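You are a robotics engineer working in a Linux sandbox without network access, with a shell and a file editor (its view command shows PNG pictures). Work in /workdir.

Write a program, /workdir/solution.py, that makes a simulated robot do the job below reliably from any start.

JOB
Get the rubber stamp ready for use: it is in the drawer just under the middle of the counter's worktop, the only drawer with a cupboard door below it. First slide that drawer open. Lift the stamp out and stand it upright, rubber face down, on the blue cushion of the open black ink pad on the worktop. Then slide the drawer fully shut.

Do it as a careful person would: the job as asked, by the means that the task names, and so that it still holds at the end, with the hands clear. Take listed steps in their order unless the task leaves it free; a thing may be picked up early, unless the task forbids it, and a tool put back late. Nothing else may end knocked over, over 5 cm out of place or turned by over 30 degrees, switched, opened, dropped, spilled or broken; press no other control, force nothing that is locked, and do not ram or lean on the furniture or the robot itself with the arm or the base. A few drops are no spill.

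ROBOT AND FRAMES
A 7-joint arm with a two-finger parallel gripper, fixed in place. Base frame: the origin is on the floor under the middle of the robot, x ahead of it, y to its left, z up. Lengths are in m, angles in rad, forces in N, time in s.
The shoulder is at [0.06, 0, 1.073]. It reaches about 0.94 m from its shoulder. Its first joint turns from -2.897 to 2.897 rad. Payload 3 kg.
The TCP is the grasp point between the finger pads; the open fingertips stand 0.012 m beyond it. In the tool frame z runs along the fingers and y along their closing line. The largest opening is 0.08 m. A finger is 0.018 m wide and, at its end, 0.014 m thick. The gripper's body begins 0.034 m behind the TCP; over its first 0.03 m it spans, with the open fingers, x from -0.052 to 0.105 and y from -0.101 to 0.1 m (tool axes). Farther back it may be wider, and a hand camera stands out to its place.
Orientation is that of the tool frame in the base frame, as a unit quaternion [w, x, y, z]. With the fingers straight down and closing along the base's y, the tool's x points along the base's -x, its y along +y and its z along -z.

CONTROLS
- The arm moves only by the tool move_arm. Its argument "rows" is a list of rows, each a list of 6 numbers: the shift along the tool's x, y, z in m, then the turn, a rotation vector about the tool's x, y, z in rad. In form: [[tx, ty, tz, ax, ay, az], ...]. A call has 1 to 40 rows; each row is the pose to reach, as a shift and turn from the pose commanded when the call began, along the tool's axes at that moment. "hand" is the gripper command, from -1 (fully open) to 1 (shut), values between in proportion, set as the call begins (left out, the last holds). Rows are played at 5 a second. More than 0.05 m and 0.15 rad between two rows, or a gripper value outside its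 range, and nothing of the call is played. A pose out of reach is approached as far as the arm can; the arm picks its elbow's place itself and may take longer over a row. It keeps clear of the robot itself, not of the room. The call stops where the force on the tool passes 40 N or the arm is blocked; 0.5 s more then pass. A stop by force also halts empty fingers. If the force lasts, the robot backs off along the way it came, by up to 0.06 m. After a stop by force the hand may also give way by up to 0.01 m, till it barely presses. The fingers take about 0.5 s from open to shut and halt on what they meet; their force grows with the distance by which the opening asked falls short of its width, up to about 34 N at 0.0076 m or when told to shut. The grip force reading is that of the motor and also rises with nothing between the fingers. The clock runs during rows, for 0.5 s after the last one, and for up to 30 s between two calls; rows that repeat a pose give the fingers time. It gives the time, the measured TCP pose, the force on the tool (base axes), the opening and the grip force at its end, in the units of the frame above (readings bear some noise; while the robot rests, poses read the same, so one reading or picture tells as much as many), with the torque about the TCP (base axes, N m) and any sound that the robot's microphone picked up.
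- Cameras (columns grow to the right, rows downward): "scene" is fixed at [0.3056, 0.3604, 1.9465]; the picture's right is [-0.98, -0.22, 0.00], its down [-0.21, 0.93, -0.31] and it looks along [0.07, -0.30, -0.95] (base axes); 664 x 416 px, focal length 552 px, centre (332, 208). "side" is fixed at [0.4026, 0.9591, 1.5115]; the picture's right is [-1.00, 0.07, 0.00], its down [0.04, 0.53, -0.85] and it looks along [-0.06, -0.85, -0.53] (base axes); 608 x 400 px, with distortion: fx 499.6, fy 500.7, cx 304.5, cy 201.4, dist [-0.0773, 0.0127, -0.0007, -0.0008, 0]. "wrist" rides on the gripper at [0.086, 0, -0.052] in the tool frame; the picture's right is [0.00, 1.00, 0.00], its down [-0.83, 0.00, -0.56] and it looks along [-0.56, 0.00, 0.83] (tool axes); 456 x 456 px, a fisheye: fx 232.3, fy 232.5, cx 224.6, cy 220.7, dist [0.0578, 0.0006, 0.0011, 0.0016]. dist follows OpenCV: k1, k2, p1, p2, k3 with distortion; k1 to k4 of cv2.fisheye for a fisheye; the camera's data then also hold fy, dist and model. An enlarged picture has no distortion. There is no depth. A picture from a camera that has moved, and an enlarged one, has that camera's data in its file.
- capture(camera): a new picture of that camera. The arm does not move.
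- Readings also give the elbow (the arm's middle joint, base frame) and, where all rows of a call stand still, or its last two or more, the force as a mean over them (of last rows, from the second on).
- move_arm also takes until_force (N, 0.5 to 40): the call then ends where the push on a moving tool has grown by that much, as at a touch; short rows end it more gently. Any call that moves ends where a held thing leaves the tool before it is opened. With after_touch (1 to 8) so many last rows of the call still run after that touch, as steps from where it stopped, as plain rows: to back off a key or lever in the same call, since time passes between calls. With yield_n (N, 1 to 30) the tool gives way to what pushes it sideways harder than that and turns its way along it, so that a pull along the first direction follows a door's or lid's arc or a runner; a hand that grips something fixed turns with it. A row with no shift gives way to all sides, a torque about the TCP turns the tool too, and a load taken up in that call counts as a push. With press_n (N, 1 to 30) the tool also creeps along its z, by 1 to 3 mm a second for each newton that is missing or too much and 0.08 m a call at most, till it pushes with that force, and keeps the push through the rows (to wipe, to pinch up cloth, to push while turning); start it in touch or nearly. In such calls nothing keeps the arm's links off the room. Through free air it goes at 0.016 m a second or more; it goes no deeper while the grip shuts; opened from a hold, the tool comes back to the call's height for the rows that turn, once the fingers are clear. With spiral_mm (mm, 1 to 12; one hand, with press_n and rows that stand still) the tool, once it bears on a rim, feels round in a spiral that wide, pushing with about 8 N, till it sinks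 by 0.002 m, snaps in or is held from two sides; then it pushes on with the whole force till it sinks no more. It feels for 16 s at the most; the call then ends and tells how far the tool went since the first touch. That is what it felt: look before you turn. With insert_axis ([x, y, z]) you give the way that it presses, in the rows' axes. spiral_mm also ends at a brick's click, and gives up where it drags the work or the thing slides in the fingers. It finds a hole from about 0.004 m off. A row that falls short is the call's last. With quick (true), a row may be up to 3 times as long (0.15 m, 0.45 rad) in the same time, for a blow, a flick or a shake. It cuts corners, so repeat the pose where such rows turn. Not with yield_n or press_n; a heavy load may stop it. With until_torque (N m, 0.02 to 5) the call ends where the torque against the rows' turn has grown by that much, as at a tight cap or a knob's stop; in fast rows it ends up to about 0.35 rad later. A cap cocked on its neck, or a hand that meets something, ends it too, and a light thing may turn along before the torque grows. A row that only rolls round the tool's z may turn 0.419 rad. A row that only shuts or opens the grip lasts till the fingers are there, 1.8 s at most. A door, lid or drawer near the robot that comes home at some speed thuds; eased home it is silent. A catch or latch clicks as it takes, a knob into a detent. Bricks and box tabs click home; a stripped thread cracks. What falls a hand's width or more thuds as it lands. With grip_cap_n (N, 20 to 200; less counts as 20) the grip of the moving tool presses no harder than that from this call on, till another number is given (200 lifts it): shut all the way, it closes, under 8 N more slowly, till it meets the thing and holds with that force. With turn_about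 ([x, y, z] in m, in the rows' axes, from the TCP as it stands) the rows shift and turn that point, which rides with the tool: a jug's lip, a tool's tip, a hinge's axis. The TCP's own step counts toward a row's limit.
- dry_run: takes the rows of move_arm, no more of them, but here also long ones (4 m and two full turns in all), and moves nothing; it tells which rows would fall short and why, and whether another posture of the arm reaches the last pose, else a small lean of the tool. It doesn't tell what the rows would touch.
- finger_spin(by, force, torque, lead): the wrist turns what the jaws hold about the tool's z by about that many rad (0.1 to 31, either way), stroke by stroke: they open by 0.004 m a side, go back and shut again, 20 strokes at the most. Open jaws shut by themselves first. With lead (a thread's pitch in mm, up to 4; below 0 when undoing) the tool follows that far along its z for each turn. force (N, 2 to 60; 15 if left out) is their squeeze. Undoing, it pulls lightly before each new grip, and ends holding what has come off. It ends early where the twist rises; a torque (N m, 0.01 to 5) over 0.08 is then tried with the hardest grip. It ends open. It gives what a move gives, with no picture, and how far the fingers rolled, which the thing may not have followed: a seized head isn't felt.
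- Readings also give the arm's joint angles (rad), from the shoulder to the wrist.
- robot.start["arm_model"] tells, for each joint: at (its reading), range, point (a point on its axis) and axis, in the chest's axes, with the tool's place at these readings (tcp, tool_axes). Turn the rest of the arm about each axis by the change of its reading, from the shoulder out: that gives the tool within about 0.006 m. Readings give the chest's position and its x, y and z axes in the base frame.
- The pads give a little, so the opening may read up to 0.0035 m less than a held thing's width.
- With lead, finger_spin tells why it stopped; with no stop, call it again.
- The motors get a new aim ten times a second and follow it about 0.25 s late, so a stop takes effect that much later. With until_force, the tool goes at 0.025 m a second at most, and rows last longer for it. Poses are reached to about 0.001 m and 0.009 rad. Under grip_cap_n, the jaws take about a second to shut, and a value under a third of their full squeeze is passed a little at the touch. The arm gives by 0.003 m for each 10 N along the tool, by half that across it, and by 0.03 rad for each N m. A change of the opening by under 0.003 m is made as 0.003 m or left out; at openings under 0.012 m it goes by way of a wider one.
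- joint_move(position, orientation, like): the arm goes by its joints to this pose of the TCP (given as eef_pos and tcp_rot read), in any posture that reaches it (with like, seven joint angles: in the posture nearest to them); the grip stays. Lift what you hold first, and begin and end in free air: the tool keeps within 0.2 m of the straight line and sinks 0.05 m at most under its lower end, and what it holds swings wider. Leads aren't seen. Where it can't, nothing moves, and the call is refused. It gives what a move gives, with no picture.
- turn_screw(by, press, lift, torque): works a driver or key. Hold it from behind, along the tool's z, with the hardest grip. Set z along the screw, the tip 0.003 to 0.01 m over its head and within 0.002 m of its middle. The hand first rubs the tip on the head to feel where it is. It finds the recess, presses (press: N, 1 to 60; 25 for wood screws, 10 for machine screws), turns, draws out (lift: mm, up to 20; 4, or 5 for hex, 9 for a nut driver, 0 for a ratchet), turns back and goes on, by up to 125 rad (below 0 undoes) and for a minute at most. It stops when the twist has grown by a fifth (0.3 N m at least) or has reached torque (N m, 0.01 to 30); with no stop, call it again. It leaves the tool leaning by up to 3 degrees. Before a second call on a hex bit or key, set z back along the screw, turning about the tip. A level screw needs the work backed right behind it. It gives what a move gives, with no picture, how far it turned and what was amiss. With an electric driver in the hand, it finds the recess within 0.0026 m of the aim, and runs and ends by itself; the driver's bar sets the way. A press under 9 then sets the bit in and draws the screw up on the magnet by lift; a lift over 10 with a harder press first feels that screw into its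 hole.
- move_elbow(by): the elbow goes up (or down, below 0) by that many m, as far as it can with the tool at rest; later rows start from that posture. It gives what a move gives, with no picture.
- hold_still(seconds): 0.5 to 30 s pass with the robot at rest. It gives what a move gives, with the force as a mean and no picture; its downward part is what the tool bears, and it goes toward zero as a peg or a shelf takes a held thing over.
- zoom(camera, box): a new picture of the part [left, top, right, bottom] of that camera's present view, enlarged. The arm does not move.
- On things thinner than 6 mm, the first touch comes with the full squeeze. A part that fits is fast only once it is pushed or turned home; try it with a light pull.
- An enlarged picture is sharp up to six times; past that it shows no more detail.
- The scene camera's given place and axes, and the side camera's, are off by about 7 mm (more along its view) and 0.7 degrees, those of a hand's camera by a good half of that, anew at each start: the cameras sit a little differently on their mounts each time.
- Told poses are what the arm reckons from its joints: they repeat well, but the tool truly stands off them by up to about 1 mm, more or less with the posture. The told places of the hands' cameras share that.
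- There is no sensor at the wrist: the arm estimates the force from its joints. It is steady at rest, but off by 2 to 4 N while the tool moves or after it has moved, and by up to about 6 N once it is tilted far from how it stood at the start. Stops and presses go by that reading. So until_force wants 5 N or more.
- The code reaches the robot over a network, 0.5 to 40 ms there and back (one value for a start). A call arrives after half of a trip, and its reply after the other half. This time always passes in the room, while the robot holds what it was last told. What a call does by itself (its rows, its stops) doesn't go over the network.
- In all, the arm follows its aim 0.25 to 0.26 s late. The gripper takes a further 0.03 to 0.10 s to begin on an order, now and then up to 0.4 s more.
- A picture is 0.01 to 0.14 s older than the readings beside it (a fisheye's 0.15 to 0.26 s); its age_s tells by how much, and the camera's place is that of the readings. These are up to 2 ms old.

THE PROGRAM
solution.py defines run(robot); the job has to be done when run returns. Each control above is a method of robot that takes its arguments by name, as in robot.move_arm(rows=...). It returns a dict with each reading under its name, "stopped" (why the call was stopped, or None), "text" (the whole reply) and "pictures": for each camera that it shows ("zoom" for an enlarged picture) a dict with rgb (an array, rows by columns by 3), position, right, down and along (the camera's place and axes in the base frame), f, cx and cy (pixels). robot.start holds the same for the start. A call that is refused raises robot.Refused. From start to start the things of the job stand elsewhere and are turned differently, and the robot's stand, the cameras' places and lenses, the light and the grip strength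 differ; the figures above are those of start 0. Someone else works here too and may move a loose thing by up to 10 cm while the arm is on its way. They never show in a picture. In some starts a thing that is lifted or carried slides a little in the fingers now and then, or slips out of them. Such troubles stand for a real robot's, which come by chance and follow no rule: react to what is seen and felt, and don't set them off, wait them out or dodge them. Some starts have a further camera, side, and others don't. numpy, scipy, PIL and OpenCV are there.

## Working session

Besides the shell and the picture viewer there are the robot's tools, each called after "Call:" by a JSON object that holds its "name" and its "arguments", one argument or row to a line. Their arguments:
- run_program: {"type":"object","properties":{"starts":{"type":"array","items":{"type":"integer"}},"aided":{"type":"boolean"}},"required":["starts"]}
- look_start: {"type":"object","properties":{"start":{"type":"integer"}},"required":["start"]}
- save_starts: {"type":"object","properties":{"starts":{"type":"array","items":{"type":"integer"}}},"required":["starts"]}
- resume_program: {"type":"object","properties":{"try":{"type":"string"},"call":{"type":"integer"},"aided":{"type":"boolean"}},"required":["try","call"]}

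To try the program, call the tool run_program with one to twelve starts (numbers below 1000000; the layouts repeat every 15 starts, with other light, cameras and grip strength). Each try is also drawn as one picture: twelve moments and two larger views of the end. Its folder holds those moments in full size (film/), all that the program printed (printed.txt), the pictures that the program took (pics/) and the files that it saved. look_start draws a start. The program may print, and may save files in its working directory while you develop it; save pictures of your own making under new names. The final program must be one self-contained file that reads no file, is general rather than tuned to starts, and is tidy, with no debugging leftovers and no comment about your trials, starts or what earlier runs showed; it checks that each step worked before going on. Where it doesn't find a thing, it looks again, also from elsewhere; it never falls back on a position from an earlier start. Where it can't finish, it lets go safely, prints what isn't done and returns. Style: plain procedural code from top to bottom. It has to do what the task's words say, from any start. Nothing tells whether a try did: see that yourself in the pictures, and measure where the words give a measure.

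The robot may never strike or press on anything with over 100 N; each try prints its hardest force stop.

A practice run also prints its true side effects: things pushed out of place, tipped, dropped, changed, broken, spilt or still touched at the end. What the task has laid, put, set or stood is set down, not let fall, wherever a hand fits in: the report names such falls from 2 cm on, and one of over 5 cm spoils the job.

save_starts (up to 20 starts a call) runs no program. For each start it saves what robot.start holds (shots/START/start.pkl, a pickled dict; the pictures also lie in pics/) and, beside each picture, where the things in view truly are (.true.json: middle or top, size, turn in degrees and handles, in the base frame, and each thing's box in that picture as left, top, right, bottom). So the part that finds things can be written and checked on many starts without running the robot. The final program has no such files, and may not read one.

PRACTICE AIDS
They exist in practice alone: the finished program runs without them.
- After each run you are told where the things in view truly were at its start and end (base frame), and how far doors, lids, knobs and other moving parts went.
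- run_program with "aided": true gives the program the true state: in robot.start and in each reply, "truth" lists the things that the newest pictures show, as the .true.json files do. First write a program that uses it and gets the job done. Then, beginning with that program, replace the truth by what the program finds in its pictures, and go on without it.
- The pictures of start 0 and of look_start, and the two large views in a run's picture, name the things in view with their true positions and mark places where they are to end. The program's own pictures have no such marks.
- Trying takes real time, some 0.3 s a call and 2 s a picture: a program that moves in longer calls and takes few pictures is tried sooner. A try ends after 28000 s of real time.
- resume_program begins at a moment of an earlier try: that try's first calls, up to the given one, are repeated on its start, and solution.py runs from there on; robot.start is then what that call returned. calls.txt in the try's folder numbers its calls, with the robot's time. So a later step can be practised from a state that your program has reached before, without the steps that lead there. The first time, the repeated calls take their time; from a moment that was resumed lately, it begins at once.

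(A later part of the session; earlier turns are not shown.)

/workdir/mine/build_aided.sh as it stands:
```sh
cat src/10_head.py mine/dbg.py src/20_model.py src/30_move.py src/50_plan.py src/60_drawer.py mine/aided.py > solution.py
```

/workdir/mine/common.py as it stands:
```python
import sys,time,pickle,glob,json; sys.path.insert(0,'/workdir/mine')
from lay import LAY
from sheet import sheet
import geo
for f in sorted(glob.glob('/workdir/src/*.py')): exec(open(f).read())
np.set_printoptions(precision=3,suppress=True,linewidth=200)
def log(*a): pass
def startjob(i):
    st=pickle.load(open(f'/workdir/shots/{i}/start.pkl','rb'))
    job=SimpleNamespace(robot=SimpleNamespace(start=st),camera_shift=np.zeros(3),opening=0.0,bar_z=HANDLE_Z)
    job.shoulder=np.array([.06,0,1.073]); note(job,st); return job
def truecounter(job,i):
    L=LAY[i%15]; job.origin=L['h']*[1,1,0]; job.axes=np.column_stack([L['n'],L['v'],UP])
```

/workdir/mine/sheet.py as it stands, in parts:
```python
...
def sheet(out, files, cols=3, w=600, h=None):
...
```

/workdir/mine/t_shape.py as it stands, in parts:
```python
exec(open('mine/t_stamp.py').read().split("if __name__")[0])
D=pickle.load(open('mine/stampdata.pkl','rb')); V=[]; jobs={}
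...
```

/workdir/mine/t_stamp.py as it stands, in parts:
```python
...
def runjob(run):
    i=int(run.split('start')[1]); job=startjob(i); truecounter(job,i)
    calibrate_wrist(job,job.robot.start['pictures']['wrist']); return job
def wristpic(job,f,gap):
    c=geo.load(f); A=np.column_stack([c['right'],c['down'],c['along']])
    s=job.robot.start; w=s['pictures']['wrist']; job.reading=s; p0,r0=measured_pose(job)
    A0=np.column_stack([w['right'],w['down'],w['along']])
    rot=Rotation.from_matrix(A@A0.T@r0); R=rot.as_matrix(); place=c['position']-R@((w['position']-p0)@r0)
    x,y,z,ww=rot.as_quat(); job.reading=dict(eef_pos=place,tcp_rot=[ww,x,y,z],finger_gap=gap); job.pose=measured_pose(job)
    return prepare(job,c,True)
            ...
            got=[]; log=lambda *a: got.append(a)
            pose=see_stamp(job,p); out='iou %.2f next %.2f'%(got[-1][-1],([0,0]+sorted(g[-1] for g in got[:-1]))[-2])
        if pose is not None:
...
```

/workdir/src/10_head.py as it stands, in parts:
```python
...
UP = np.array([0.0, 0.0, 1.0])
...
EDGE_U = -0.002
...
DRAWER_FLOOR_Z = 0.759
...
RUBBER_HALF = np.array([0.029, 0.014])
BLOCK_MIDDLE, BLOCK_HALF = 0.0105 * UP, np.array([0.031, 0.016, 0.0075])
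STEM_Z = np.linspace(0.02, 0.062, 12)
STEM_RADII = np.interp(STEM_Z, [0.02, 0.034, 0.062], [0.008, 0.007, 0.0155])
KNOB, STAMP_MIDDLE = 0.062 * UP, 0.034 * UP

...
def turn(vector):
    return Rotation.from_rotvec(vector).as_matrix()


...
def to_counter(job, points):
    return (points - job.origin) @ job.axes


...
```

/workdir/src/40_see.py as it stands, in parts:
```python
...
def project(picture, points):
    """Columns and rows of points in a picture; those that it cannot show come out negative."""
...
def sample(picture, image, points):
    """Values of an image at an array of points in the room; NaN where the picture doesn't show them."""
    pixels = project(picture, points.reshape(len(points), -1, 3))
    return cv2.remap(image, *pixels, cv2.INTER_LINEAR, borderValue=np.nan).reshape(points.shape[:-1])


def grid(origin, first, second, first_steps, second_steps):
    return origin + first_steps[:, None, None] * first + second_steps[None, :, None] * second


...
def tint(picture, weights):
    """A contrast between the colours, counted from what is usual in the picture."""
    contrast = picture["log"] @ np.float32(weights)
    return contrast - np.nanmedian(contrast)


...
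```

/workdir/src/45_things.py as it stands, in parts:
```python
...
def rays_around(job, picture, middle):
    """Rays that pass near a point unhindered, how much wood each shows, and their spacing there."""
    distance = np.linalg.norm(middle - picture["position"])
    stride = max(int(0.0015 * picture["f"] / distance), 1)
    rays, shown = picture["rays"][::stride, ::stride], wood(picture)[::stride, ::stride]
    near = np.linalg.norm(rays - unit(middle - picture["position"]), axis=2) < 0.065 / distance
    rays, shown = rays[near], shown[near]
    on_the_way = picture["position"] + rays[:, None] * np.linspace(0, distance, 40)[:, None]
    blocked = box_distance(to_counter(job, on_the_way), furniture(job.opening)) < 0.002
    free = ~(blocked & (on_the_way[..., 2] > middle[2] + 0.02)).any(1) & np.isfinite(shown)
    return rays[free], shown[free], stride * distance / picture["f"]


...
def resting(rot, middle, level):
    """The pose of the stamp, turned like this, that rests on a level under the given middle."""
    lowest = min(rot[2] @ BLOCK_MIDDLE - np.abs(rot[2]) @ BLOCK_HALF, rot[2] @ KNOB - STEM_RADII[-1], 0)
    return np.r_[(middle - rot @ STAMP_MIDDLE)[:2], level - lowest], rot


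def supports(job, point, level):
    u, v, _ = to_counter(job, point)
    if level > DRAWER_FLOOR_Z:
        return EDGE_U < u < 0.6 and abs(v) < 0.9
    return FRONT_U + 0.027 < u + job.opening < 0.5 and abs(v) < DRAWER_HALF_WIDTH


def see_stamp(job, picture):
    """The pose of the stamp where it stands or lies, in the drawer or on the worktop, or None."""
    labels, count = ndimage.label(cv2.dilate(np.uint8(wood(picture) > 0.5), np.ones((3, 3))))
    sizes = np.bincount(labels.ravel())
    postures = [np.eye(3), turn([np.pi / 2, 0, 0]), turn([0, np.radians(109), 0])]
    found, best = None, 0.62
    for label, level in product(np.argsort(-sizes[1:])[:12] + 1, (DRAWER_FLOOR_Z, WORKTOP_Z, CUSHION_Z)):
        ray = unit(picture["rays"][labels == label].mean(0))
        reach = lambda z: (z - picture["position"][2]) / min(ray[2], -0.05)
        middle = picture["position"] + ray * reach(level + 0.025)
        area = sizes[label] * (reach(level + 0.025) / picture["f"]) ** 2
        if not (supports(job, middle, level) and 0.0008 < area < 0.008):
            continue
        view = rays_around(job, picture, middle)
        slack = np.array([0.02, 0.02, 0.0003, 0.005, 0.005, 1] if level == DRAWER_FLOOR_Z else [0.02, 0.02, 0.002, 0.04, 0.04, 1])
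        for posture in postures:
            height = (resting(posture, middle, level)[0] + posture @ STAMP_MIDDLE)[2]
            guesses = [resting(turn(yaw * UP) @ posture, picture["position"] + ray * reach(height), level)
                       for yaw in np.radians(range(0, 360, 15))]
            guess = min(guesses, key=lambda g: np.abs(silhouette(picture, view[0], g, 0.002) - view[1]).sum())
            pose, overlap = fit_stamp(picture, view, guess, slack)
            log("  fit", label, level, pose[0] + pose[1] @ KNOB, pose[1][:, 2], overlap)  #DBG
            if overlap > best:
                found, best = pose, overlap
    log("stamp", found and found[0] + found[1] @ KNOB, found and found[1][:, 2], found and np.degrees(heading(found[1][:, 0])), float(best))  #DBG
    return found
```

```bash
cd /workdir && python3 - <<'E'
s=open('src/10_head.py').read()
s=s.replace("np.array([0.031, 0.016, 0.0075])","np.array([0.030, 0.0138, 0.0056])")
s=s.replace("STEM_Z = np.linspace(0.02, 0.062, 12)","STEM_Z = np.linspace(0.02, 0.0597, 12)")
s=s.replace("np.interp(STEM_Z, [0.02, 0.034, 0.062], [0.008, 0.007, 0.0155])","np.interp(STEM_Z, [0.02, 0.034, 0.05, 0.0597], [0.0084, 0.0066, 0.0116, 0.0155])")
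s=s.replace("KNOB, STAMP_MIDDLE = 0.062 * UP","KNOB, STAMP_MIDDLE = 0.061 * UP")
open('src/10_head.py','w').write(s)
s=open('src/45_things.py').read()
s=s.replace("np.abs(rot[2]) @ BLOCK_HALF, rot","np.abs(rot[2]) @ BLOCK_HALF - 0.002, rot")
s=s.replace('''def see_stamp(job, picture):
    """The pose of the stamp where it stands or lies, in the drawer or on the worktop, or None."""''','''def see_stamp(job, picture, near=None):
    """The pose of the stamp, standing or lying, in the drawer or on the worktop near a point, or None."""''')
s=s.replace('''def supports(job, point, level):
    u, v, _ = to_counter(job, point)
    if level > DRAWER_FLOOR_Z:
        return EDGE_U < u < 0.6 and abs(v) < 0.9
''','''def may_rest_at(job, point, level, near):
    u, v, _ = to_counter(job, point)
    if level > DRAWER_FLOOR_Z:
        return near is not None and u > EDGE_U and np.linalg.norm((point - near)[:2]) < 0.3
''')
s=s.replace("supports(job, middle, level)","may_rest_at(job, middle, level, near)")
s=s.replace("0.0015 * picture","0.002 * picture")
open('src/45_things.py','w').write(s)
s=open('mine/t_stamp.py').read()
s=s.replace("pose=see_stamp(job,p)","pose=see_stamp(job,p,true[0])")
open('mine/t_stamp.py','w').write(s)
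E
python3 mine/t_stamp.py runs/013_start0 runs/013_start7 runs/012_start11 runs/013_start4 runs/013_start2 runs/013_start3 | cut -c1-130
```

```text
runs/013_start0 [-0.005  0.001  0.001]
  first    iou 0.62 next 0.00 NONE 0.0s | pad 1.00 [-1. -1.] 0
  hover    iou 0.95 next 0.67 knob [0.2 0.9 0. ] foot [0. 1. 0.] tilt 0.1 yaw -0.9 1.5s | pad 0.00 
  near     iou 0.96 next 0.70 knob [ 1.4 -0.6  0. ] foot [ 1. -0.  0.] tilt 0.1 yaw -0.0 1.2s | pad 0.00 
  carried  iou 0.93 knob [ 0.6 -1.  -0.5] foot [ 1. -1. -1.] tilt 0.2 yaw -0.0 0.2s | pad 0.91 [5. 0.] -2
  over     iou 0.93 knob [ 0.5 -0.7 -0.1] foot [ 1. -1. -0.] tilt 0.7 yaw -0.4 0.2s | pad 0.92 [5. 1.] -1
  left     iou 0.95 next 0.90 knob [-0.1  0.2  0. ] foot [0. 0. 0.] tilt 0.5 yaw 0.1 2.2s | pad 0.82 [4. 0.] -2
runs/013_start7 [-0.003  0.005 -0.001]
  first    iou 0.93 next 0.89 knob [ 4.4 -3.1  0. ] foot [ 4. -3.  0.] tilt 0.0 yaw 0.6 0.8s | pad 0.01 
  hover    iou 0.96 next 0.79 knob [1.8 4.5 0. ] foot [2. 4. 0.] tilt 0.1 yaw -2.4 1.9s | pad 0.00 
  near     iou 0.91 next 0.65 knob [ 0.2 -0.3  0.1] foot [ 0. -0.  0.] tilt 0.0 yaw 0.8 0.6s | pad 0.00 
  carried  iou 0.91 knob [-1.   0.3 -1.2] foot [ 0.  2. -1.] tilt 1.6 yaw 0.1 0.2s | pad 0.88 [0. 0.] -1
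  over     iou 0.90 knob [-1.  -0.1 -1.9] foot [ 0.  0. -2.] tilt 1.1 yaw 0.3 0.2s | pad 0.94 [-2. -2.] -1
  left     iou 0.95 next 0.92 knob [3.7 2.1 0.6] foot [3. 2. 1.] tilt 1.0 yaw 2.0 1.8s | pad 0.91 [-2. -1.] -1
runs/012_start11 [-0.002  0.005  0.002]
  first    iou 0.91 next 0.74 knob [ 1.7 -0.   0. ] foot [ 2. -0.  0.] tilt 0.0 yaw 0.8 0.5s | pad 0.93 [1. 1.] 4
  hover    iou 0.95 next 0.59 knob [-0.   0.9  0. ] foot [-0.  1.  0.] tilt 0.0 yaw -0.2 0.7s | pad 0.86 [-5.  4.] -2
  near     iou 0.95 next 0.59 knob [-0.4  0.3  0. ] foot [-0.  0.  0.] tilt 0.1 yaw 0.1 1.3s | pad 0.00 
  carried  iou 0.94 knob [ 0.6 -1.3 -0.6] foot [ 0.  0. -1.] tilt 1.4 yaw 0.9 0.2s | pad 0.75 
  over     iou 0.94 knob [ 0.3 -1.3 -0.3] foot [ 0.  1. -0.] tilt 1.8 yaw 0.3 0.2s | pad 0.00 
  left     iou 0.96 next 0.62 knob [-0.8 -0.5  0. ] foot [-1. -0.  0.] tilt 0.0 yaw -0.1 1.2s | pad 0.82 [  -7. -743.] 35
  hover    iou 0.96 next 0.69 knob [0.8 1.5 0. ] foot [1. 1. 0.] tilt 0.0 yaw -0.3 1.6s | pad 0.00 
  near     iou 0.95 next 0.74 knob [2.2 1.5 0.1] foot [2. 2. 0.] tilt 0.0 yaw 0.2 1.2s | pad 0.00 
  carried  iou 0.93 knob [ 0.1  0.3 -0.9] foot [ 1.  1. -1.] tilt 1.4 yaw 1.2 0.1s | pad 0.90 [-4. -1.] 0
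  over     iou 0.93 knob [ 0.1 -0.5 -0.1] foot [ 1.  1. -0.] tilt 1.6 yaw 1.0 0.2s | pad 0.91 [-4. -1.] 0
  left     iou 0.95 next 0.91 knob [ 1.1 -0.1 -0.5] foot [ 1.  0. -1.] tilt 0.6 yaw 0.6 2.3s | pad 0.84 [-3.  0.] 0
runs/013_start4 [ 0.001 -0.001 -0.008]
  first    iou 0.96 next 0.74 knob [-0.2 -2.   0. ] foot [-0. -2.  0.] tilt 0.0 yaw 1.6 0.8s | pad 0.89 [6. 5.] 1
  hover    iou 0.96 next 0.58 knob [1.7 1.9 0. ] foot [2. 2. 0.] tilt 0.0 yaw 0.8 1.0s | pad 0.00 
  near     iou 0.96 next 0.73 knob [-0.1  1.3  0. ] foot [-0.  1.  0.] tilt 0.0 yaw -0.0 1.1s | pad 0.00 
  carried  iou 0.90 knob [ 0.   1.6 -0.9] foot [ 1.  2. -1.] tilt 0.8 yaw 0.2 0.2s | pad 0.93 [2. 3.] 0
  over     iou 0.90 knob [-0.3  1.2 -0.5] foot [ 1.  2. -0.] tilt 1.0 yaw 0.0 0.2s | pad 0.92 [4. 2.] 1
  left     iou 0.89 next 0.87 knob [-0.4  1.4  0.1] foot [-0.  2.  0.] tilt 0.4 yaw -0.5 1.7s | pad 0.82 [3. 2.] 1
runs/013_start2 [-0.005  0.003  0.007]
  first    iou 0.96 next 0.59 knob [-1.4  1.5 -0. ] foot [-1.  2. -0.] tilt 0.0 yaw -0.1 1.0s | pad 0.84 [-33.  17.] 2
  hover    iou 0.97 next 0.59 knob [-0.1 -0.3  0. ] foot [-0. -0.  0.] tilt 0.0 yaw -0.6 1.2s | pad 0.03 
  near     iou 0.88 next 0.73 knob [-1.3  0.3 -0.2] foot [-1.  0. -0.] tilt 0.1 yaw -2.1 0.5s | pad 0.00 
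  carried  iou 0.88 knob [ 1.2 -1.4 -1.9] foot [ 3. -4. -2.] tilt 2.7 yaw -2.6 0.2s | pad 0.80 [-3.  2.] 0
  over     iou 0.88 knob [ 0.8 -1.1 -1.6] foot [ 3. -4. -1.] tilt 2.9 yaw -2.5 0.2s | pad 0.81 [-3.  3.] 0
  left     iou 0.91 next 0.88 knob [ 1.6 -0.7 -0.8] foot [ 2. -2. -1.] tilt 1.2 yaw -2.1 1.4s | pad 0.77 
runs/013_start3 [-0.007 -0.003  0.007]
  first    iou 0.91 next 0.74 knob [ 4.1 -2.2 -0. ] foot [ 4. -2. -0.] tilt 0.1 yaw -3.2 0.6s | pad 0.94 [ 2. -4.] -1
  hover    iou 0.96 next 0.65 knob [-0.9  4.2  0. ] foot [-1.  4.  0.] tilt 0.0 yaw -0.3 1.0s | pad 0.00 
  near     iou 0.93 next 0.62 knob [-0.8  3.3  0.1] foot [-1.  3.  0.] tilt 0.1 yaw -0.1 1.0s | pad 0.00 
  carried  iou 0.95 knob [-0.5  0.9 -0.2] foot [ 1.  2. -0.] tilt 1.7 yaw 0.3 0.2s | pad 0.00 
  over     iou 0.95 knob [-1.1  1.5  0.1] foot [1. 2. 0.] tilt 2.0 yaw 0.7 0.2s | pad 0.00 
  left     iou 0.95 next 0.66 knob [0.5 3.4 0. ] foot [1. 3. 0.] tilt 0.0 yaw 0.1 0.7s | pad 0.00 
  hover    iou 0.96 next 0.60 knob [ 0.8 -0.1  0. ] foot [ 1. -0.  0.] tilt 0.1 yaw -0.1 1.1s | pad 0.32 
  near     iou 0.92 next 0.61 knob [ 1.8  0.7 -0. ] foot [ 2.  1. -0.] tilt 0.1 yaw -1.7 0.4s | pad 0.00 
  carried  iou 0.88 knob [ 0.8 -0.8 -2.4] foot [-0. -3. -2.] tilt 2.1 yaw -3.9 0.1s | pad 0.85 [-2.  5.] -1
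  over     iou 0.88 knob [ 0.6 -0.9 -2.3] foot [ 0. -3. -2.] tilt 2.1 yaw -3.6 0.1s | pad 0.85 [-1.  4.] -1
  left     iou 0.92 next 0.89 knob [ 0.3  0.4 -0.5] foot [ 0. -0. -0.] tilt 0.8 yaw -2.0 1.2s | pad 0.85 [0. 5.] -1
```

```bash
cd /workdir && cat > mine/t_padv.py <<'E'
exec(open('mine/t_stamp.py').read().split("if __name__")[0])
ims=[]
for run in ('runs/013_start0','runs/013_start7','runs/013_start2','runs/013_start3'):
    job=runjob(run); L=LAY[int(run.split('start')[1])]; R=turn(np.radians(L['yaw'])*UP)
    F=sorted(glob.glob(run+'/pics/*wrist.png'))
    for f,gap in ((F[-4],.03),(F[-1],.08)):
        p=wristpic(job,f,gap); G=grid(L['pad'],R[:,1],-R[:,0],np.arange(-.045,.045,.0005),np.arange(-.065,.065,.0005))
        rgb=cv2.remap(p['rgb'],*project(p,G),cv2.INTER_LINEAR)
        t=sample(p,tint(p,[-1,0,1]),G); e=np.dstack([np.nan_to_num(t).clip(0,1)*255]*3).astype(np.uint8)
        rgb=(rgb*1.8).clip(0,255).astype(np.uint8)
        for im in (rgb,e): cv2.rectangle(im,(130-96,90-58),(130+96,90+58),(255,255,0),1)
        ims.append(np.vstack([rgb,e])[:,:,::-1].copy()); print(np.nanpercentile(t[40:140,45:215],[20,35,50,75,95]))
sheet('mine/a.png',ims,4,360,500)
E
python3 mine/t_padv.py
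```

```text
[-0.665 -0.269  0.926  1.049  1.173]
[-0.628 -0.483 -0.361  0.935  1.131]
[0.514 0.564 0.604 0.682 0.817]
[-0.573 -0.444 -0.127  0.658  0.851]
[-0.005  0.957  0.999  1.049  1.099]
[-0.577 -0.531 -0.215  0.954  1.069]
[-0.299  0.915  0.997  1.06   1.141]
[-0.664 -0.588 -0.283  0.997  1.12 ]
```

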